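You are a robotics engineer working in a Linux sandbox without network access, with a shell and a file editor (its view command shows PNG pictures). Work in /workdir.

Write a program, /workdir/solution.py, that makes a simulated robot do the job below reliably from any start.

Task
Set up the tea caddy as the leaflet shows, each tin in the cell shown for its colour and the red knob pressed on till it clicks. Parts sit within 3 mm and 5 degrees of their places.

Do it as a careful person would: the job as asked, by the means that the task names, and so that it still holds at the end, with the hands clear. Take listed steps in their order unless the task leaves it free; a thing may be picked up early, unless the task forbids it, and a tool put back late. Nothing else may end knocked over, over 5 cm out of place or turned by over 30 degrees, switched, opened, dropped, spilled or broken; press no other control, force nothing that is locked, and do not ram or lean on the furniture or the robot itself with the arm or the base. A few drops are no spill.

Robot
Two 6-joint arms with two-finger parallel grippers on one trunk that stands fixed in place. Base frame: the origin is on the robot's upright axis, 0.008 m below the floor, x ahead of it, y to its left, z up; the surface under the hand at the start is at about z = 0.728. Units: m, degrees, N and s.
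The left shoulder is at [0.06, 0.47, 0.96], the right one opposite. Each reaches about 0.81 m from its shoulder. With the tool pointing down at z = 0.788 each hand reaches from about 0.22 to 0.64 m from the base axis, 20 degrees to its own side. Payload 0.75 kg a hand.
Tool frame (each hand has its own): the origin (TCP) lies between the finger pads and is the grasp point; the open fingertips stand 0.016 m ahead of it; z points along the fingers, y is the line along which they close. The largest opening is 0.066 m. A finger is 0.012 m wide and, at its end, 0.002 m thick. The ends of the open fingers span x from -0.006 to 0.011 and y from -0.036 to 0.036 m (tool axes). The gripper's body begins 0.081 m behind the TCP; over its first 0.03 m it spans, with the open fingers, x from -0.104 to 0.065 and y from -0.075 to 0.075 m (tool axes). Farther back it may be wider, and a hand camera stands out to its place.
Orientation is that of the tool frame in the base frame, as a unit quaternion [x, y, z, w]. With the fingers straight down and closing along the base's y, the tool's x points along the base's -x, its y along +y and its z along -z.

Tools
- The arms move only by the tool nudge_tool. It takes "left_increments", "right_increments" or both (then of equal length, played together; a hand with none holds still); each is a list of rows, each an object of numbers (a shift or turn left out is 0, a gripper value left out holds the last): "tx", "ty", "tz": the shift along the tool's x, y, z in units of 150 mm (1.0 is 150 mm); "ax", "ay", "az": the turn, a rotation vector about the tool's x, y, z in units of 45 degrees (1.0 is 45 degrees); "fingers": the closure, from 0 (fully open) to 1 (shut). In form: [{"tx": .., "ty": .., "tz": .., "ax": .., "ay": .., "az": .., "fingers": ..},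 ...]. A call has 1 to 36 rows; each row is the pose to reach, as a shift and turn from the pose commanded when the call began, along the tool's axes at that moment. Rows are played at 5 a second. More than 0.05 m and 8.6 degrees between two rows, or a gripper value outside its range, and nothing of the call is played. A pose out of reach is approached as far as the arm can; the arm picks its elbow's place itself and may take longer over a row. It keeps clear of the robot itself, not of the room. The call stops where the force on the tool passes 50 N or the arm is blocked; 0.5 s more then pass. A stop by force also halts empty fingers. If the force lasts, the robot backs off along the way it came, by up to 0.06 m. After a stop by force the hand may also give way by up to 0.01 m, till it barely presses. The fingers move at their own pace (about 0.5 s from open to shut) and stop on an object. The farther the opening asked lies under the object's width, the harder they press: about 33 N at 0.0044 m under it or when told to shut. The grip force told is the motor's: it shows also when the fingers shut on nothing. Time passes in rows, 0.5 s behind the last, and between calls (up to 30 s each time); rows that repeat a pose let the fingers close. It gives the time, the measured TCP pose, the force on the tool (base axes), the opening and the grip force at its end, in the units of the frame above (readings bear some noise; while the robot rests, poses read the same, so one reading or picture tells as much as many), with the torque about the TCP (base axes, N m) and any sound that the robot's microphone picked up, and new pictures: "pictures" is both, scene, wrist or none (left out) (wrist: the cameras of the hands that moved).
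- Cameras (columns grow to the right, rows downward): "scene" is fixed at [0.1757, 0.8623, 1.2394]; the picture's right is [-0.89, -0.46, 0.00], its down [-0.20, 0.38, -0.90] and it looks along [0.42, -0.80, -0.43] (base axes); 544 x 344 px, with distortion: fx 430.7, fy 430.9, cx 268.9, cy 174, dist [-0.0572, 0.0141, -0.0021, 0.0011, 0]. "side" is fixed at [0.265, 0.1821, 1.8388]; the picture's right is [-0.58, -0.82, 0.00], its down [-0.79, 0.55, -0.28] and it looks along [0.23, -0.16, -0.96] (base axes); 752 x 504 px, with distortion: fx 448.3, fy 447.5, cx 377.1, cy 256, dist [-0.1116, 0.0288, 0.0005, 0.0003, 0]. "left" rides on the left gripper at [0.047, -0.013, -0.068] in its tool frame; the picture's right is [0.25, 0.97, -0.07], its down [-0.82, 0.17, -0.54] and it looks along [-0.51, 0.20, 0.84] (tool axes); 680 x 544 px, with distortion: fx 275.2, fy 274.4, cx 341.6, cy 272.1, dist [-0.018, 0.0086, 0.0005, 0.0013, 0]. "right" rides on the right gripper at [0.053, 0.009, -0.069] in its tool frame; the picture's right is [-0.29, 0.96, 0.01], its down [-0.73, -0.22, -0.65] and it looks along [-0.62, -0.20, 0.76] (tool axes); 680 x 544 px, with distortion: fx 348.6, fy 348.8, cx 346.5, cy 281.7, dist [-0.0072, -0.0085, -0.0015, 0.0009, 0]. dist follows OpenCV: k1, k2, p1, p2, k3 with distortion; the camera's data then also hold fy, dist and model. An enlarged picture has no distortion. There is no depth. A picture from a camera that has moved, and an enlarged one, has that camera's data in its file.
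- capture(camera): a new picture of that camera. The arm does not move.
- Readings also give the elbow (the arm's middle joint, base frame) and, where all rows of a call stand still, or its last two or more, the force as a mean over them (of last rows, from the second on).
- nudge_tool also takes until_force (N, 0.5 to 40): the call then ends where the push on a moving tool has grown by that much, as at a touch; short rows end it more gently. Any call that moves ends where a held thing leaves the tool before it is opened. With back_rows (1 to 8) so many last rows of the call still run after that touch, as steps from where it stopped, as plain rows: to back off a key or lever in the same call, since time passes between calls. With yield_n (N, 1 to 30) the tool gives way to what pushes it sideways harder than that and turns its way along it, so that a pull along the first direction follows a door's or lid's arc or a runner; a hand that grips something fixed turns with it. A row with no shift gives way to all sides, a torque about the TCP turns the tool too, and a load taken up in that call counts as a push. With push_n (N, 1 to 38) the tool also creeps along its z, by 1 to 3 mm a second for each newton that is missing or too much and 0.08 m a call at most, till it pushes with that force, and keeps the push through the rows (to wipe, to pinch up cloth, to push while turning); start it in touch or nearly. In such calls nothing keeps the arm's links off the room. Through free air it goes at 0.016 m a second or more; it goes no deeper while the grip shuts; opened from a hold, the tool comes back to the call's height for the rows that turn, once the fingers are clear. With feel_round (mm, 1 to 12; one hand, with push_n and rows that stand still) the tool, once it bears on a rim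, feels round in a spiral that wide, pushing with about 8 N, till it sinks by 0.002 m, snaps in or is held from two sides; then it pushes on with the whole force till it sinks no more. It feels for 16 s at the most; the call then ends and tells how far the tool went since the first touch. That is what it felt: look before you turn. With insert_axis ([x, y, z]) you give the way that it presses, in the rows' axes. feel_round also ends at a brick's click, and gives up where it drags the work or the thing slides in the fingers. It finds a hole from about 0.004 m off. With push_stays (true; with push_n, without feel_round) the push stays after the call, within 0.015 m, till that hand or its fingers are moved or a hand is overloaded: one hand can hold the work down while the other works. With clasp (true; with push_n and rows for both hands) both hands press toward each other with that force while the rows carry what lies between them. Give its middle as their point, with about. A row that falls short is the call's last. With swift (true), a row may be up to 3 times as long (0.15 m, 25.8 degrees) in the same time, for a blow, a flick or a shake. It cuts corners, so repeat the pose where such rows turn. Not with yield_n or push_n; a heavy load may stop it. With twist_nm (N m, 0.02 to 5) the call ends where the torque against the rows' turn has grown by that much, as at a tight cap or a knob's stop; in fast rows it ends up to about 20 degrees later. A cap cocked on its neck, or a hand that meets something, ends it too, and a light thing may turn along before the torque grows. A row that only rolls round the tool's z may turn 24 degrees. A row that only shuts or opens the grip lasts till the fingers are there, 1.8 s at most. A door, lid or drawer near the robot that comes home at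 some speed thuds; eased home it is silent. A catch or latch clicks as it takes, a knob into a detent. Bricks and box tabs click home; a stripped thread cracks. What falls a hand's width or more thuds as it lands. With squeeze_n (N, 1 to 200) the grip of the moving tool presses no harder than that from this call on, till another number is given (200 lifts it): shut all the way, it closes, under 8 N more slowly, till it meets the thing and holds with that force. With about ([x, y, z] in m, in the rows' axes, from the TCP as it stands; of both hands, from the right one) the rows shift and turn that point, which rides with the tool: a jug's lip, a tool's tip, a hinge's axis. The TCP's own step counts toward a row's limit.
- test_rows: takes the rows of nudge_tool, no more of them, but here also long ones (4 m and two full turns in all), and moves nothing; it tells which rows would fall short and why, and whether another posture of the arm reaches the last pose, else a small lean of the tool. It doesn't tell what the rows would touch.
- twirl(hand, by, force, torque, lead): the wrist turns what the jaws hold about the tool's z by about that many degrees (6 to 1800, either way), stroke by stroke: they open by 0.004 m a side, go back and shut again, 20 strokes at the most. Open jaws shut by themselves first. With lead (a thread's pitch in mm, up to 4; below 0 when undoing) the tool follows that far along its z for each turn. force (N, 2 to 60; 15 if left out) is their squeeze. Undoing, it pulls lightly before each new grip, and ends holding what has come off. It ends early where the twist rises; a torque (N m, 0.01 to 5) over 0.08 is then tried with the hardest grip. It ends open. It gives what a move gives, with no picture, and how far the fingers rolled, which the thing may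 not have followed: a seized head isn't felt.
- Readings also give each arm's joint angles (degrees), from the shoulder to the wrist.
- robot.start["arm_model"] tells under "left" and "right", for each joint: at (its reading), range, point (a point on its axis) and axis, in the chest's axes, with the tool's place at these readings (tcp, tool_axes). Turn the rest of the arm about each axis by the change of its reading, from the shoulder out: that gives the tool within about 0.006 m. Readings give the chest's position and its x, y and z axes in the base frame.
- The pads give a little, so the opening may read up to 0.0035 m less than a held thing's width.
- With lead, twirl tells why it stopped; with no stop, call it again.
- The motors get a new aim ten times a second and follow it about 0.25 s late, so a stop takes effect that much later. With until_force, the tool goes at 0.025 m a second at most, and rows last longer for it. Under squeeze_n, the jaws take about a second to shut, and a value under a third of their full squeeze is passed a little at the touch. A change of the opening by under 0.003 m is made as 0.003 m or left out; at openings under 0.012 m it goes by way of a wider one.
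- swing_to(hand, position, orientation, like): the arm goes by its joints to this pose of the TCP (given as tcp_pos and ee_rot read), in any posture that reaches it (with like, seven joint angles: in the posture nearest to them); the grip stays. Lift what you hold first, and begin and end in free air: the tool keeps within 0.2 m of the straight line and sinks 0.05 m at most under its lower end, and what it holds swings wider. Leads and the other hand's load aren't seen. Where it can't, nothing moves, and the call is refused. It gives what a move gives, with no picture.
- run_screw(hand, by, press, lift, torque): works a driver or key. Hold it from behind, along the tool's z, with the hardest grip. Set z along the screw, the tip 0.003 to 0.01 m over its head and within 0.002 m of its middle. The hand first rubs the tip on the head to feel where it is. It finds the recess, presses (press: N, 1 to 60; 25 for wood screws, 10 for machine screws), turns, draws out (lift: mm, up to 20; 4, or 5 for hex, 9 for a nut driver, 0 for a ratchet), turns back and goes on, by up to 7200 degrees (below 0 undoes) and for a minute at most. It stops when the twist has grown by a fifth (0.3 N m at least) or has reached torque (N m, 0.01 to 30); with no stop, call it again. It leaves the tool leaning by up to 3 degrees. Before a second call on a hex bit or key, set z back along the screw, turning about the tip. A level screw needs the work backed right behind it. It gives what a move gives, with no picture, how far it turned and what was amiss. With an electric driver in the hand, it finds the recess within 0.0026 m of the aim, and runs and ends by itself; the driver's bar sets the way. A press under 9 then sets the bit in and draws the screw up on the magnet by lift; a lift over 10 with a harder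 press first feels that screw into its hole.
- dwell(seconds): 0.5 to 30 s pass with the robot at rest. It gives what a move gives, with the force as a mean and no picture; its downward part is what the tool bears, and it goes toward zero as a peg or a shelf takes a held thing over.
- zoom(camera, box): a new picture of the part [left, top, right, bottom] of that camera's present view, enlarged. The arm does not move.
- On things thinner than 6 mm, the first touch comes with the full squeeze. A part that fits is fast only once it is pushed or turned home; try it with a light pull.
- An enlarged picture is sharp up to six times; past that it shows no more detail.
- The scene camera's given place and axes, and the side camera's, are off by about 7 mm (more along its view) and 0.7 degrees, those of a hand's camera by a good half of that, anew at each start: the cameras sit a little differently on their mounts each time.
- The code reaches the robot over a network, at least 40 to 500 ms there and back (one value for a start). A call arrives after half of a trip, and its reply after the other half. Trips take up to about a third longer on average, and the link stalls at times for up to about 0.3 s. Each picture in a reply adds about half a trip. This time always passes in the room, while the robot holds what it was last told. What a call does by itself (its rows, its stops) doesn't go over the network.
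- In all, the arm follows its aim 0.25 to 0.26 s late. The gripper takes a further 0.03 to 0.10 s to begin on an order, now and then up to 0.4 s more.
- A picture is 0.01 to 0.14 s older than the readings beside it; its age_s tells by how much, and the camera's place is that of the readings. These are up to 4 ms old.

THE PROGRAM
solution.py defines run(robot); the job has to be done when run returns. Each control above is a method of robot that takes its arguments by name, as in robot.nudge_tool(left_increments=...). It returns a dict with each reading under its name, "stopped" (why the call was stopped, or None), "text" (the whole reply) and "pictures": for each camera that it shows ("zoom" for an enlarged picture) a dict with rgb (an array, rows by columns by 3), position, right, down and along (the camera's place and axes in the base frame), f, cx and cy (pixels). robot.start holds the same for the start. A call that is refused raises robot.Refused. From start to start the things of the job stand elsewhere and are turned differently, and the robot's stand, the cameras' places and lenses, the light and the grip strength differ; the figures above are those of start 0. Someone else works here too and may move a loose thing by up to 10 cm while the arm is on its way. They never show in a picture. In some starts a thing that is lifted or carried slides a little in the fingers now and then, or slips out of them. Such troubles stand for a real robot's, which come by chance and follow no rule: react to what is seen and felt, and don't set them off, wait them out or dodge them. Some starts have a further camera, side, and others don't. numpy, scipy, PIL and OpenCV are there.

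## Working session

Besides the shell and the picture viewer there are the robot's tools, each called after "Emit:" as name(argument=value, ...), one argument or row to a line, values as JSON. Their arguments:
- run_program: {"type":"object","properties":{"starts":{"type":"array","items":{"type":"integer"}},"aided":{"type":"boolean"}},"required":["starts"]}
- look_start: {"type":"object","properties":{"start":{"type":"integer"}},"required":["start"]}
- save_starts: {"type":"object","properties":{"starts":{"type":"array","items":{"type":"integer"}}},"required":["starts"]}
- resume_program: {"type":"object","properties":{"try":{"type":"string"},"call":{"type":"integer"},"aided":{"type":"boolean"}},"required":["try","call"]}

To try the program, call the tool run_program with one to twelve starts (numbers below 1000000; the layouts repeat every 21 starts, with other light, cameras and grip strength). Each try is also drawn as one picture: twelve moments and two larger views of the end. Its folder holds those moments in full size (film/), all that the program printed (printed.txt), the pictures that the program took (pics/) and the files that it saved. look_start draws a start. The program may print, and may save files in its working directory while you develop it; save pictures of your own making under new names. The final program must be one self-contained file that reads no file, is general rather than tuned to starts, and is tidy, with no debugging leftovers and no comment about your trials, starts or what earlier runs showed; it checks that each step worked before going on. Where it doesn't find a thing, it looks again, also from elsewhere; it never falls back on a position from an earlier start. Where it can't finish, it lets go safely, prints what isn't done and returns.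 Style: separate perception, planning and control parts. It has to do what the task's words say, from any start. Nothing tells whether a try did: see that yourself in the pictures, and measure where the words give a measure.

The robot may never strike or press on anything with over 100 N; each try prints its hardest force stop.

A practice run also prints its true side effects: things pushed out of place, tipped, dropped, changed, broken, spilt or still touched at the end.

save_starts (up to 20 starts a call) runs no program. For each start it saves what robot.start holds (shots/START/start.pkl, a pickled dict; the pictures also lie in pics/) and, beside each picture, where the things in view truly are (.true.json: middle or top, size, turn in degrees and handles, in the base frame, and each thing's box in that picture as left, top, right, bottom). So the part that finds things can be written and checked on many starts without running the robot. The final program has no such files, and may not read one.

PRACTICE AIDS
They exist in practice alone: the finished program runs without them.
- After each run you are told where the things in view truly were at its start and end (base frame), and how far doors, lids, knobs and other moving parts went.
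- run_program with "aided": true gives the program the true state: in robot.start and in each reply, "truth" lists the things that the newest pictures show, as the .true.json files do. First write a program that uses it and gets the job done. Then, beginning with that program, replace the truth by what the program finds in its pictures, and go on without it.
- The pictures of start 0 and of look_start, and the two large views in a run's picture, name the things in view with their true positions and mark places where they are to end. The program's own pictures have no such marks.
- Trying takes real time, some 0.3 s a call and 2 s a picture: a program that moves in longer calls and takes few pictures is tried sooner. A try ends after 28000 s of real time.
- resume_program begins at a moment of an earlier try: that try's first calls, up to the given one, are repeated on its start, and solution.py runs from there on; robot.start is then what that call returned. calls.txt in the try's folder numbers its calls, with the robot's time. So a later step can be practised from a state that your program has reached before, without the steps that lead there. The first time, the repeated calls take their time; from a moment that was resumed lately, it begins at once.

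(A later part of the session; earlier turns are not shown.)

```bash
cd /workdir && cat src/f_finding.py; cat dev/t65.py
```

```text
# Brightness against the table's, as a logarithm, for the colours that have no hue.
BRIGHTNESS = {"white": (0.2, 9), "black": (-9, -0.35), "grey": (-9, -0.45)}
CLEARLY = 0.6
LYING = pose(turn(Y * np.pi / 2))


def resemblance(tones, colour):
    """How much each tone (two chroma values and the brightness) looks like the colour, from 0 to 1."""
    hue = np.array(CHROMA[colour], np.float32)
    share = np.clip(tones[..., :2] @ hue / (hue @ hue + 1e-6), 0.6, 1.2)
    misfit = ((tones[..., :2] - share[..., None] * hue) ** 2).sum(-1) / (0.07 + 0.16 * norm(hue)) ** 2
    misfit += ((tones[..., 2] - np.clip(tones[..., 2], *BRIGHTNESS.get(colour, (-1.2, 9)))) / 0.1) ** 2
    return np.exp(-misfit / 2)


def pixel_grid(view, step):
    return np.stack(np.meshgrid(*(np.arange(n // step) * step + (step - 1) / 2 for n in view.size)), -1)


def tones_of(view, world):
    """The picture's chroma and brightness, balanced on the table top."""
    rgb = cv2.GaussianBlur(view.rgb, (3, 3), 0)
    tones = np.dstack([chroma(rgb), np.log(rgb.max(2) + np.float32(6))])
    pixels, eye = pixel_grid(view, 12).reshape(-1, 2), view.camera.p
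    rays = view.rays(pixels)
    spots = eye + rays * (eye[2] - world.table) / np.maximum(-rays[:, 2:], 1e-3)
    bare = (np.abs(spots[:, :2] - (0.48, 0)) < (0.25, 0.55)).all(1) & (first_hits(eye, spots, world.known + view.masks)[1] < 0)
    columns, rows = pixels[bare if bare.sum() > 30 else ...].astype(int).T
    return tones - np.median(tones[rows, columns], axis=0) + np.float32([*CHROMA["table"], 0])


def probes_of(body, stance, count=48):
    """Points in the body's upper part, and points close beside it, in its own frame."""
    shape = body.shape
    placed = apply(stance, shape.vertices)
    lo, hi = placed.min(0) - (0.016, 0.016, 0), placed.max(0) + (0.016, 0.016, 0)
    lo[2] = hi[2] - (4 * MM if shape is TIN and stance[2, 2] > 0.5 else 0.7 * (hi[2] - lo[2]))
    points = np.random.default_rng(0).uniform(lo, hi, (3000, 3))
    beside = (hull_planes(placed[:, :2]) @ np.c_[points[:, :2], np.ones(len(points))].T).max(0)
    points = apply(inverse(stance), points)
    return [body.scale * points[chosen][:count] for chosen in (shape.distance(points) < 0, np.abs(beside - 0.01) < 0.005)]


class Search:
    """Finds things on the table: the views vote by colour for poses, and the edges decide among the best."""

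    STEP = 6 * MM

    def __init__(self, views, world, middle=(0.52, 0), reach=(0.34, 0.66)):
        self.views, self.world = views, world
        self.tones = [cv2.resize(tones_of(view, world), None, fx=1 / 4, fy=1 / 4, interpolation=cv2.INTER_AREA) for view in views]
        self.rays = [view.rays(pixel_grid(view, 4).reshape(-1, 2)) for view in views]
        self.depths = [np.where(self._paper(*seen), 0, np.inf) for seen in zip(views, self.tones, self.rays)]
        self.behind = [np.full(len(rays), "", "U8") for rays in self.rays]
        spans = [np.arange(m - r - 0.12, m + r + 0.12, self.STEP) for m, r in zip(middle, reach)]
        self.grid = np.stack(np.meshgrid(*spans, indexing="ij"), -1)
        self.allowed = (np.abs(self.grid - middle[:2]) < reach).all(-1) & over_table(self.grid)
        self.levels = {}
        self.cover([world.trunk], masks=True)

    def _paper(self, view, tones, rays):
        """The white areas that are too large for a tin, with what is printed on them."""
        white = (resemblance(tones, "white") > 0.3).astype(np.uint8)
        labels = cv2.connectedComponents(white)[1]
        depth = (view.camera.p[2] - self.world.table) / np.maximum(-rays[:, 2], 0.2)
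        large = np.bincount(labels.ravel(), (4 * depth / view.focal[0]) ** 2) > 0.02
        return cv2.morphologyEx(white * large[labels], cv2.MORPH_CLOSE, np.ones((13, 13))).ravel() > 0

    def cover(self, bodies, masks=False):
        """Note for each pixel how far away these bodies are, and their colour."""
        for view, rays, depth, behind in zip(self.views, self.rays, self.depths, self.behind):
            shown = [*bodies, *view.masks * masks]
            distance, index = first_hits(view.camera.p, view.camera.p + rays, shown)
            nearer = distance < depth
            depth[nearer], behind[nearer] = distance[nearer], np.array([b.colour for b in shown])[index[nearer]]

    def likeness(self, colour):
        """For each view, how much each pixel speaks for the colour, and up to what depth it can tell."""
        for tones, depth, behind in zip(self.tones, self.depths, self.behind):
            tones, depth = tones.reshape(-1, 3), depth.copy()
            likeness = resemblance(tones, colour)
            for known in set(behind) - {""}:
                there = behind == known
                likeness[there] *= likeness[there] > resemblance(tones[there], known)
                if norm(np.subtract(CHROMA[known], CHROMA[colour])) < 0.1:
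                    depth[there] = 0
            yield likeness, depth

    def share(self, likeness, level):
        """The share of the views in which each grid point at this level has the colour."""
        points = np.dstack([self.grid, np.full(self.allowed.shape, self.world.table + (level + 0.5) * self.STEP)])
        if level not in self.levels:
            self.levels[level] = [(np.where(view.holds(p), (p + 0.5) // 4 @ (1, view.size[0] // 4), 0).astype(np.int16),
                                   np.where(view.holds(p), np.linalg.norm(points - view.camera.p, axis=2), np.inf).astype(np.float16))
                                  for view in self.views for p in [view.project(points)]]
        seen = [(alike[cells], far < depth[cells]) for (alike, depth), (cells, far) in zip(likeness, self.levels[level])]
        return sum(alike * free for alike, free in seen) / (1 + sum(free for _, free in seen))

    def scores(self, body, stances):
        """How well the body's colour fits at each grid point; a stance is its pose over the table's origin."""
        share = cache(partial(self.share, list(self.likeness(body.colour))))
        scores = np.zeros((len(stances), *self.allowed.shape), np.float32)
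        for probes, weight in zip(probes_of(body, stances[0]), (1, -0.8)):
            for stance, score in zip(stances, scores):
                for x, y, z in apply(stance, probes) / self.STEP:
                    score += weight / len(probes) * np.roll(share(max(int(z), 0)), (-round(x), -round(y)), (0, 1))
        return scores

    def peaks(self, scores, stances, count=6):
        """The poses with the highest scores, some way apart."""
        scores = np.where(self.allowed, scores, -1)
        for _ in range(count):
            k, *cell = np.unravel_index(np.argmax(scores), scores.shape)
            spot = self.grid[tuple(cell)]
            yield shift((*spot, self.world.table)) @ stances[k]
            scores[:, np.linalg.norm(self.grid - spot, axis=-1) < 30 * MM] = -1
            if scores.max() < 0.08:
                return

    def gains(self, colour, point):
        """For each view, what each pixel is worth to the silhouette of a thing near this point."""
        return [np.float32((likeness - 0.4) * ((depth > norm(point - view.camera.p)) | (depth > 0.1) & (likeness > 0.4)))
                .reshape(view.size[::-1] // 4) for view, (likeness, depth) in zip(self.views, self.likeness(colour))]

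    def overlaps(self, bodies, gains, reach=0):
        """For each view, how well the silhouettes cover their colour when shifted, and the best shift (px)."""
        solids = [body.outside(solid) for body in bodies for solid in body.shape.solids]
        points, ends = np.vstack(solids), np.cumsum(list(map(len, solids)))[:-1]
        for view, gain in zip(self.views, gains):
            silhouette = np.zeros(np.add(gain.shape, 2 * reach), np.float32)
            pixels = np.clip((view.project(points) + 0.5) / 4 + reach, -999, 999).astype(np.int32)
            for part in np.split(pixels, ends):
                cv2.fillConvexPoly(silhouette, cv2.convexHull(part), 1)
            scores = cv2.matchTemplate(silhouette, gain, cv2.TM_CCORR) if reach else (silhouette * gain).sum(keepdims=True)
            _, score, _, corner = cv2.minMaxLoc(scores)
            yield score, 4.0 * (reach - np.array(corner))

    def coverage(self, body, markers, point):
        """A function that tells for a pose of the body how well the markers' silhouettes cover their colours."""
        gains = {marker.colour: self.gains(marker.colour, point) for marker in markers}

        def score(T):
            body.put(T)
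            return sum(score for colour in gains
                       for score, _ in self.overlaps([b for b in markers if b.colour == colour], gains[colour]))

        return score

    @staticmethod
    def polish(body, T, score, freedoms=(0, 1, 5), steps=(12, 12, 6, 3)):
        """Shift and turn the body, on the table unless it has more freedoms, to where the score is best."""
        for step, freedom in itertools.product(steps, freedoms):
            move = np.eye(6)[freedom] * step * MM * (1 if freedom < 3 else 0.6 / body.shape.radius)
            middle = pose(turn(Z * yaw_of(T @ pose(turn(Z * np.pi / 2)))), apply(T, body.shape.centre * body.scale))
            T = max([middle @ twist(sign * move) @ inverse(middle) @ T for sign in (0, -1, 1)], key=score)
        return T

    def merit(self, body, T, spread):
        """Fit the body, with what it carries, from this pose on; 0 unless its edges are there."""
        group = self.world.group(body)
        body.put(T)
        fit = Fit(list(itertools.product(self.views, group)), [b for b in self.world.things if not b.lost or b in group],
                  {body: spread_about(body, shift(body.middle), spread)}, (1, 0.6, 0.3, 0.1))
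        count, share = fit.support()
        return fit.evidence() * (count > 15 and share > 0.35)

    def accept(self, body):
        body.put(body.T, self.world.carrier_of(body))
        for b in self.world.group(body):
            b.lost = False
        self.cover(self.world.group(body))

    def tumbled(self, body):
        """Poses for a thing that has come to rest on others: the caddy tilted, or a part in any way."""
        likeness = list(self.likeness(body.colour))
        cloud = np.array([np.maximum(self.share(likeness, level) - 0.4, 0) * self.allowed for level in range(26)])
        cloud = gaussian_filter(cloud, 0.35 * body.shape.radius / self.STEP, mode="constant")
        level, *cell = np.unravel_index(np.argmax(cloud), cloud.shape)
        point = np.r_[self.grid[tuple(cell)], self.world.table + (level + 0.5) * self.STEP]
        score = self.coverage(body, [body], point)
        turns = Rotation.random(400, 0)
        if body.shape is CADDY:
            turns = Rotation.from_rotvec(0.2 * turns.as_rotvec()) * Rotation.from_rotvec(-Z * np.pi / 2)
        poses = [pose(R, point) @ shift(-body.shape.centre * body.scale) for R in turns.as_matrix()]
        for count, steps in ((16, (24, 12)), (6, (24, 12, 12, 6)), (3, (12, 6, 6, 3, 3))):
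            poses = [self.polish(body, T, score, range(6), steps) for T in sorted(poses, key=score)[-count:]]
        return [T for T in poses if score(T) > 0]

    def guesses(self, body):
        """Lists of poses worth trying, with their spreads: on the table, in a seat, and anywhere."""
        vacancies = self.world.vacancies(body)
        for stances, spread in stances_of(body):
            scores = self.scores(body, stances) * self.allowed
            for T in self.peaks(scores, stances) if scores.max() > 0.08 else ():
                if body.shape not in (TIN, KNOB):
                    T = self.polish(body, T, self.coverage(body, [body], apply(T, body.shape.centre)))
                yield [T], spread
        if body.shape is not RACK:
            yield vacancies, spreads((3, 3, 1), (0.5, 0.5, 0.5))
            yield self.tumbled(body), spreads(4, 5)

    def locate(self, body):
        """Take the best of the guesses; one that is clearly right and on the table ends the search."""
        before, best, most = body.T, None, 0
        for poses, spread in self.guesses(body):
            flips = [body.flipped(T) for T in poses if body.shape not in (CADDY, RACK)]
            for T in poses + flips:
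                merit = self.merit(body, T, spread) * plausibility(T)
                if merit > 1.02 * most:
                    best, most = body.T, merit
            if most > CLEARLY and self.world.carrier_of(body.copy_at(best)) is None:
                break
        if most and body.shape is CARD:
            best = max((best, body.flipped(best)), key=lambda T: self.heading(body.copy_at(T)))
        body.put(best if most else before)
        if most:
            self.accept(body)

    def heading(self, card):
        """Above 0 where the views show lettering across the card's top, and below 0 where they show it blank."""
        rows = np.array([[(x, 0, z * CARD_HEIGHT) for x in range(-36, 37, 4)] for z in (0.74, 0.79, 0.84, 0.89)])
        points, total = card.outside(rows * MM), 0
        for view in self.views:
            pixels = view.project(points)
            free = first_hits(view.camera.p, np.vstack(points), self.world.known + view.masks)[0] > 1
            shown = view.holds(pixels) & free.reshape(len(rows), -1)
            steps = np.abs(np.diff(np.log(view.colours(pixels).min(2) + 20.0)))
            facing = abs(unit(card.middle - view.camera.p) @ card.T[:3, 1])
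            total += (facing > 0.3) * facing * (np.minimum(steps, 0.4) - 0.1)[shown[:, 1:] & shown[:, :-1]].sum()
        return total


def plausibility(T):
    """Things seldom stand on their heads."""
    return 0.85 if T[2, 2] < -0.9 else 1


def stances_of(body):
    """Groups of poses in which the body can rest over the table's origin, each with the spreads of such a pose."""
    def turned(T, rise=0.0, step=5, middle=0.0, span=180):
        T = shift((rise * MM * Z - apply(T, body.shape.centre) * (1, 1, 0)) * body.scale) @ T
        return [pose(turn(Z * (middle + yaw * DEG))) @ T for yaw in range(-span, span, step)]

    level, round_, askew = spreads((5, 5, 1), (0.1, 0.1, 3)), spreads((5, 5, 1), (0.1, 0.1, 0)), spreads(6, 4)
    if body.shape in (TIN, KNOB):
        radius = TIN_RADIUS if body.shape is TIN else KNOB_RADIUS
        return [([pose()], round_), (turned(LYING, radius, 15), spreads((5, 5, 1), (0.5, 0.5, 8)))]
    if body.shape is ROD:
        return [(turned(LYING, rise, 4), askew) for rise in (ROD_AXIS - 3, 11)]
    if body.shape in (SHORT, LONG, CARD):
        return [(turned(pose(turn(X * np.pi / 2)), PLATE / 2), askew)]
    return [(turned(pose(), middle=yaw_of(body.T), span=90), level)]


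def find_caddy(search, caddy):
    """A rough pose of the caddy, and how far each picture shows it from there, since the arms aren't calibrated yet."""
    def overlaps(T):
        caddy.put(T)
        return list(zip(*search.overlaps([caddy], gains, 12)))

    stances = stances_of(caddy)[0][0]
    voted = next(search.peaks(search.scores(caddy, stances), stances))
    gains = search.gains(caddy.colour, voted[:3, 3])
    best = max([voted @ pose(turn(Z * yaw * DEG)) for yaw in range(-40, 41, 4)], key=lambda T: sum(overlaps(T)[0]))
    return overlaps(best)[1]


def find_rack(search, rack, plates):
    """Find the rack by its plates, and which slots hold the long divider and the card while all are there."""
    (stances, spread), before, slots = stances_of(rack)[0], rack.T, search.world.slots
    orders = [[plate.local for plate in plates]]
    if len(plates) == len(slots):
        orders = [[slots[k] for k in order] for order in itertools.permutations(range(5)) if order[0] < order[1] < order[2]]
    kinds = {plate.shape: plate for plate in plates}
    maps = {shape: search.scores(plate, [T @ slots[2] for T in stances]) for shape, plate in kinds.items()}

    def scores(order):
        return np.array([sum(np.roll(maps[plate.shape][k], -np.round((T @ slot)[:2, 3] / search.STEP).astype(int), (0, 1))
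                             for plate, slot in zip(plates, order)) for k, T in enumerate(stances)])

    def merit(order):
        for plate, slot in zip(plates, order):
            plate.local = slot
        voted = next(search.peaks(scores(order), stances))
        return search.merit(rack, search.polish(rack, voted, search.coverage(rack, plates, voted[:3, 3])), spread)

    if merit(max(sorted(orders, key=lambda order: scores(order).max())[-2:], key=merit)):
        group = [rack, *plates]
        Fit(list(itertools.product(search.views, group)), search.world.known + group,
            {rack: 0.5 * spread, **dict.fromkeys(plates, spreads((10, 0.3, 0.3), 0.2))}, (1, 0.6, 0.3, 0.1))
        search.accept(rack)
    else:
        rack.put(before)


def find_lost(search, world):
    """Search for all things whose places aren't known."""
    search.cover(world.known)
    for body in world.missing:
        if body is world.rack and len(world.group(body)) > 1:
            find_rack(search, body, world.group(body)[1:])
        elif body.parent is None and body is not world.rest:
            search.locate(body)
    if world.rest.lost and not world.rod.lost:
        middle, axis = world.rod.at(0, 0, ROD_LENGTH / 2), world.rod.T[:3, 2]
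        under = pose(turn(Z * np.arctan2(axis[1], axis[0])), (*middle[:2], world.table))
        search.merit(world.rest, under, spreads((8, 8, 0.5), (0.1, 0.1, 5)))
        search.accept(world.rest)


def round_spots(mask):
    """The middle of each round spot in the mask, and the matrix that maps the unit circle to its outline."""
    count, labels, stats, _ = cv2.connectedComponentsWithStats(mask.astype(np.uint8), connectivity=4)
    for k in range(1, count):
        left, top, width, height, area = stats[k]
        if 30 < area < 8000:
            pixels = np.argwhere(labels[top:top + height, left:left + width] == k)[:, ::-1] + (left, top)
            outline = 2 * np.linalg.cholesky(np.cov(pixels.T) + np.eye(2) / 12)
            if area > 0.9 * np.pi * np.linalg.det(outline):
                yield pixels.mean(0), outline


def read_leaflet(view, world):
    """The colours in the leaflet's view from above, back row first and from left to right; None if not seen."""
    tones = tones_of(view, world)
    wood = np.maximum(resemblance(tones, "oak"), 0.25)
    spots = [spot for colour in ("red", "yellow", "green", "teal", "purple", "black")
             for spot in round_spots(resemblance(tones, colour) > wood)]
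    middles = np.array([middle for middle, _ in spots])
    cells = np.array([(column, row, 1) for row in range(2) for column in range(4)])
    patch = np.array([(a, b, 0) for a in (-0.15, 0, 0.15) for b in (-0.15, 0, 0.15)])
    best, most = None, 0.3
    for (first, outline), second in itertools.product(spots, middles):
        across, ray = np.linalg.solve(outline, second - first), view.rays([first])[0]
        right = unit(view.project(view.camera.p + ray + 0.01 * np.cross(ray, Z)) - first)
        if not (2.1 < norm(across) < 3.6 and unit(second - first) @ right > 0.3):
            continue
        axes = np.array([second - first, outline @ (-across[1], across[0])])
        for cell in cells:
            lattice = np.vstack([axes, first - cell[:2] @ axes])
            gaps = np.linalg.norm(((cells @ lattice)[:, None] - middles) @ np.linalg.inv(axes), axis=2)
            near = gaps.min(1) < 0.35
            if near.sum() < 4 or np.linalg.matrix_rank(cells[near]) < 3:
                continue
            lattice = np.linalg.lstsq(cells[near], middles[gaps.argmin(1)[near]], rcond=None)[0]
            lids = np.median(cv2.remap(tones, np.float32((cells[:, None] + patch) @ lattice), None, cv2.INTER_LINEAR), axis=1)
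            lids[:, 2] -= np.median(lids[:, 2]) - 0.1
            likeness = np.array([resemblance(lids, colour) for colour in TIN_COLOURS]).T
            rows, columns = linear_sum_assignment(-likeness)
            if likeness[rows, columns].min() > most:
                best, most = tuple(TIN_COLOURS[k] for k in columns), likeness[rows, columns].min()
    return best
from hooks import *
import glob
k=0
for f in sorted(glob.glob('../runs/03[1-9]_*/loc_*.pkl')):
    try: views,b,w,c=pickle.load(open(f,'rb'))
    except Exception as e: continue
    if w.card.lost or any(w.card.parent is not None and w.card.parent.name=='hand' for _ in [0]): continue
    T=w.card.T; par=w.card.parent and w.card.parent.name; w.card.lost=True
    S=Search.__new__(Search); S.views=views; S.world=w
    try: a,b=[S.heading(w.card.copy_at(t)) for t in (T,w.card.flipped(T))]
    except Exception as e: continue
    if a or b: print(f[8:21],par,'%.1f'%T[2,2],'%.0f/%.0f'%(a,b),'!!' if b>a else '',end=' | ')
```

```bash
cd /workdir && cat src/j_skills.py
```

```text
# =============================================================================
# Skills: looking, taking and leaving, each checked as it goes
# =============================================================================

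# How far things may be off from where they are thought to be.
STANDING = spreads((3, 3, 1), (0.3, 0.3, 1))
STANDING_ROUND = spreads((3, 3, 1), (0.3, 0.3, 0))
LYING_ROUND = spreads(3, (1, 1, 0))
SLOTTED = spreads((2.5, 1.5, 1.5), (1.5, 0.5, 1))
IN_HAND = spreads((2, 0.4, 2), (1.2, 2.5, 1))
SEATED = spreads((0.8, 0.6, 2.5), (0.5, 1.5, 0.4))
IN_CELL = spreads((2, 2, 0.5), (0.2, 0.2, 0))
THREADED = spreads((0.4, 0.4, 3), (0.08, 0.08, 0))
PUSHED = spreads((2, 2, 0.2), (0.02, 0.02, 0.8))


def resting_spread(part):
    if isinstance(part.shape, Turned):
        return STANDING_ROUND if part.upright else LYING_ROUND
    return STANDING if part.parent is None else SLOTTED


class Skills:
    def __init__(self, robot):
        self.rig, self.world = Rig(robot), World()
        self.left, self.right = self.arms = self.rig.arms
        self.eyes = Eyes(robot, self.world, self.arms)
        self.planner = Planner(self.world, self.arms)

    # ---- moving about ----

    def move_by(self, arm, way):
        self.rig.follow({arm: arm.line(shift(way) @ arm.tool.T, 8 * MM)})

    def withdraw(self, arm):
        """Leave the work by the way that the hand came in."""
        if arm.exit:
            (direction, point), arm.exit = arm.exit, None
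            distance = (point - arm.tool.p) @ direction
            while distance > 3 * MM and arm.chain.strain(shift(distance * direction) @ arm.tool.T) > 1.2:
                distance -= 5 * MM
            if distance > 3 * MM:
                self.move_by(arm, distance * direction)

    def back_off(self, arm, distance):
        arm.exit = -arm.tool.T[:3, 2], apply(arm.tool.T, -distance * Z)
        self.withdraw(arm)

    def part_hands(self):
        """The robot refuses to move arms that are too close to each other, except apart."""
        for arm in (arm for arm in self.arms if not arm.held):
            for way in self.planner.ways_apart(arm)[:3]:
                with contextlib.suppress(Stopped):
                    self.move_by(arm, way)
                    return

    def travel(self, arm, goal, width=None, make_way=True):
        self.withdraw(arm)
        path, other = self.planner.route(arm, goal, width), self.rig.other(arm)
        crowded = self.planner.other_arm(arm).gap(self.planner.ghost(arm, goal, width).outer, 35 * MM) < 30 * MM
        if (path is None or crowded) and make_way and not other.held:
            self.retire(other, make_way=False)
            path = self.planner.route(arm, goal, width)
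        if path is None:
            raise Trouble(f"no free way for the {arm.name} hand")
        arm.trim = pose()
        self.rig.follow({arm: path}, None if width is None else {arm: width})

    def hover(self, arm, T, way_out, width=None):
        """Travel to where the straight way in to the tool pose T begins."""
        self.travel(arm, shift(way_out) @ T, width)
        arm.exit = unit(way_out), T[:3, 3] + way_out

    def look_from(self, arm, eye, target, roll=0, width=OPENING, make_way=True):
        """Aim the camera at a spot on the table; places are those for the left arm, mirrored for the right."""
        mirror = np.array([1, arm.chain.side, 1])
        T = self.planner.gaze(arm.chain, mirror * eye, mirror * (*target, self.world.table), roll * arm.chain.side)
        self.travel(arm, T, width, make_way)

    def retire(self, arm, make_way=True):
        self.look_from(arm, (0.30, 0.36, 1.13), (0.42, 0.25), 0, None, make_way)

    def stand_back(self, arm):
        """Take the hand out of the way if that can be done; one that holds the rod in a post has to stay."""
        if not self.threading(arm):
            with contextlib.suppress(Trouble):
                self.retire(arm)

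    # ---- keeping track of things ----

    def watch(self, arm, points, distance=0.24, elevation=35, crowd=(), ignore=(), along=None, away_from=()):
        """Put the arm's camera where it sees the points, and not near any of the places away_from."""
        poses = (T for T in self.planner.viewpoints(arm, points, distance, elevation, crowd, ignore, along)
                 if all(norm((T @ arm.chain.mount)[:3, 3] - eye) > 0.13 for eye in away_from))
        for T in itertools.islice(poses, 12):
            if self.planner.route(arm, T, OPENING) is not None:
                self.travel(arm, T, OPENING)
                return True
        return False

    def review(self, suspect, unseen):
        """Look at all that is near a thing's last place from several sides, and search for what has gone."""
        world, views = self.world, []
        spot = np.array([*suspect.middle[:2], world.table])
        points = spot + corners((-0.05, -0.05, 0.09), (0.05, 0.05, 0.12))
        free = sorted((arm for arm in self.arms if not arm.held), key=lambda arm: norm(arm.chain.shoulder - spot))
        for reach, arm in zip((0.17, 0.3, 0.5), itertools.cycle(free)):
            self.stand_back(self.rig.other(arm))
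            for _ in range(3):
                if self.watch(arm, points, 0.3, 58, self.rig.other(arm).bodies, away_from=[view.camera.p for view in views]):
                    views.append(self.eyes.shot(arm).view)
            near = [b for b in world.known if b.parent is None and b is not world.rest and b.distance(spot[None])[0] < reach]
            for body in self.eyes.gone(views, near, update=True):
                world.lose(body)
            if (suspect.parent or unseen and suspect in world.small) and not world.missing:
                world.lose(suspect)
            if views and world.missing:
                find_lost(Search(views, world, spot, (reach, reach)), world)
            if views and not world.missing:
                return
        if world.missing:
            raise Unseen(world.missing[0])

    def threading(self, arm):
        return arm.held is self.world.rod and self.world.rod_to_go is not None

    def holder_of(self, part):
        return next((arm for arm in self.arms if part and arm.held is part), None)

    def hand_for(self, part):
        return self.holder_of(part) or min(self.arms, key=lambda arm: norm(part.middle - arm.chain.shoulder))

    def in_hand(self, arm):
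        return spread_about(arm.held, arm.tool.T @ shift(PINCH), IN_HAND)

    def track_held(self, arm, views, others, optional=(), looseness=1.0):
        """Update the held part's pose in the hand, and the poses of the other bodies."""
        part, before = arm.held, arm.held.local
        try:
            self.eyes.track(views, {**others, part: looseness * self.in_hand(arm)}, set(optional) - {part})
        except Unseen as trouble:
            if trouble.body is part:
                self.eyes.find_in_hand(arm, views, self.in_hand(arm))
            self.eyes.track(views, {**others, part: looseness * self.in_hand(arm)}, optional)
        swivel = norm(difference(before, part.local)[3:])
        if swivel > 10 * DEG:
            raise Trouble(f"the {part.name} has swivelled in the fingers")
        if part.shape in (TIN, KNOB) and swivel < 4.5 * DEG:   # pictures tell their tilt only roughly
            top = part.shape.vertices[:, 2].max() * part.scale * Z
            part.local = shift(apply(part.local, top) - apply(before, top)) @ before

    def check_hold(self, arm):
        """The fingers' opening tells whether the part is between them."""
        part = arm.held
        if not arm.grips(thickness_of(part, inverse(part.local))):
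            arm.held = None
            self.world.lose(part)
            raise Unseen(part)

    # ---- taking and leaving parts ----

    def size_up(self, arm, part, spread):
        """Look at a part from close by, and at its neighbours; return how far it is from where it was."""
        small, before = self.world.small, part.middle
        doubtful = part in small and (part.shape is KNOB or not part.upright)
        views = self.eyes.views(arm, part.outside(part.shape.vertices) if doubtful else None)
        if doubtful and self.eyes.lies_otherwise(views, part):
            raise Trouble(f"the {part.name} lies another way round")
        self.eyes.track(views, {part: spread})
        for body in self.eyes.gone(views[:1], [b for b in small if b is not part and norm(b.p - part.p) < 0.2]):
            raise Unseen(body)
        return norm(part.middle - before)

    def reach_for(self, arm, part, grip, station, spread):
        """Bring the open fingers round the part, once it has been seen at rest."""
        def goal(share):
            return shift(share * station.way_out) @ grasp_pose(part, grip)

        self.hover(arm, goal(0), station.way_out, station.width)
        for _ in range(5):
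            moved = self.size_up(arm, part, spread)
            self.rig.settle(arm, goal(1), 3 * MM)
            if moved < 6 * MM:
                break
        for share in (35 * MM / norm(station.way_out), 0) if norm(station.way_out) > 60 * MM else (0,):
            self.rig.settle(arm, goal(share), 2 * MM)
            self.eyes.track(self.eyes.views(arm), {part: 0.4 * spread}, least=0.2)
        self.rig.settle(arm, goal(0), 1.2 * MM)

    def take(self, arm, part, grip):
        self.rig.grip({arm: 0})
        if not arm.grips(thickness_of(part, grip)):
            self.let_go(arm, min(arm.width + 8 * MM, OPENING))
            raise Unseen(part)
        off = difference(pose(), inverse(arm.tool.T) @ part.T @ grip) * (1, 0, 1, 0, 1, 0)
        part.put(arm.tool.T @ twist(off) @ inverse(grip), arm.tool)
        arm.held, arm.taken = part, part.local

    def let_go(self, arm, width, onto=None):
        if arm.held:
            arm.held.put(arm.held.T, onto)
        arm.held = None
        self.rig.grip({arm: width})
        self.rig.reset_aim(arm, arm.aim)

    def take_over(self, taker, grip, station):
        """Take the part out of the other hand, which then backs off."""
        giver = self.rig.other(taker)
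        self.reach_for(taker, giver.held, grip, station, self.in_hand(giver))
        self.take(taker, giver.held, grip)
        giver.held = taker.exit = None
        self.let_go(giver, min(giver.width + 20 * MM, OPENING))
        self.back_off(giver, 45 * MM)

    def pick(self, move):
        arm, part = move.arm, move.part
        if arm.held is not part:
            part.put(move.poses[0], part.parent)
            self.reach_for(arm, part, move.grip, move.source, resting_spread(part))
            self.take(arm, part, move.grip)

    def fetch(self, move):
        """Take the part, unless it is in the hand, and hold it where its way in begins."""
        arm = move.arm
        self.pick(move)
        self.withdraw(arm)
        self.check_hold(arm)
        self.hover(arm, move.poses[-1] @ inverse(move.part.local), move.target.way_out)
        self.check_hold(arm)

    def park(self, move):
        """Put a tin or the knob on a free spot."""
        arm, part = move.arm, move.part
        self.fetch(move)
        self.track_held(arm, self.eyes.views(arm), {}, [part])
        goal = move.poses[-1] @ inverse(part.local)
        self.rig.settle(arm, shift(14 * MM * Z) @ goal, 3 * MM)
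        self.rig.feed(arm, shift(-2 * MM * Z) @ goal, -Z, force=2.0)
        self.rig.relax(arm)
        self.let_go(arm, move.target.width)
        part.put(shift((part.p - move.poses[-1][:3, 3]) * (1, 1, 0)) @ move.poses[-1])
        self.withdraw(arm)
        self.eyes.track(self.eyes.views(arm), {part: resting_spread(part)})

    def slide(self, move):
        """Draw the rack, the caddy or the rod over the table."""
        arm, body, goal = move.arm, move.part, move.poses[-1]
        start, middle = body.T, body.middle
        self.pick(move)
        try:
            self.rig.play({arm: arm.aims_for(arm.line(goal @ inverse(body.local), 3 * MM))})
        finally:
            self.rig.relax(arm)
            self.let_go(arm, move.target.width)
            body.put(pose(turn(Z * yaw_of(body.T @ inverse(start))), (*body.middle[:2], middle[2])) @ shift(-middle) @ start)
        self.withdraw(arm)
        self.eyes.track(self.eyes.views(arm), {body: 2 * resting_spread(body)})

    def carry(self, caddy, way, grips):
        """Both hands take the caddy by its posts."""
        rig, table = self.rig, self.world.table
        for arm, (grip, station, _) in grips.items():
            self.reach_for(arm, caddy, grip, station, STANDING)
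        rig.grip({arm: 0 for arm in self.arms})
        holds = {arm: inverse(caddy.T) @ arm.tool.T for arm in self.arms}

        def held():
            return [arm for arm, (_, _, thickness) in grips.items() if arm.grips(thickness)]

        try:
            for leg in (way[:1], way[:1], way[1:6], way[6:]):
                if len(held()) < 2:
                    raise Unseen(caddy)
                poses = [T for A, B in zip([caddy.T, *leg], leg) for T in steps_between(A, B, 14 * MM)]
                rig.follow({arm: [arm.chain.readings_for(T @ hold @ inverse(arm.trim)) for T in poses]
                            for arm, hold in holds.items()})
                caddy.put(leg[-1])
        finally:
            with contextlib.suppress(Trouble):
                rig.set_down({arm: table + holds[arm][2, 3] for arm in held()})
            spot = np.mean([(arm.tool.T @ inverse(hold))[:2, 3] for arm, hold in holds.items()], axis=0)
            caddy.put(pose(turn(Z * yaw_of(caddy.T)), (*spot, table)))
            for arm, (_, station, _) in grips.items():
                arm.forget_leads()
                rig.relax(arm)
                self.let_go(arm, station.width)
            for arm in self.arms:
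                self.back_off(arm, 55 * MM)
        self.eyes.track(self.eyes.views(self.left) + self.eyes.views(self.right), {caddy: STANDING})
```

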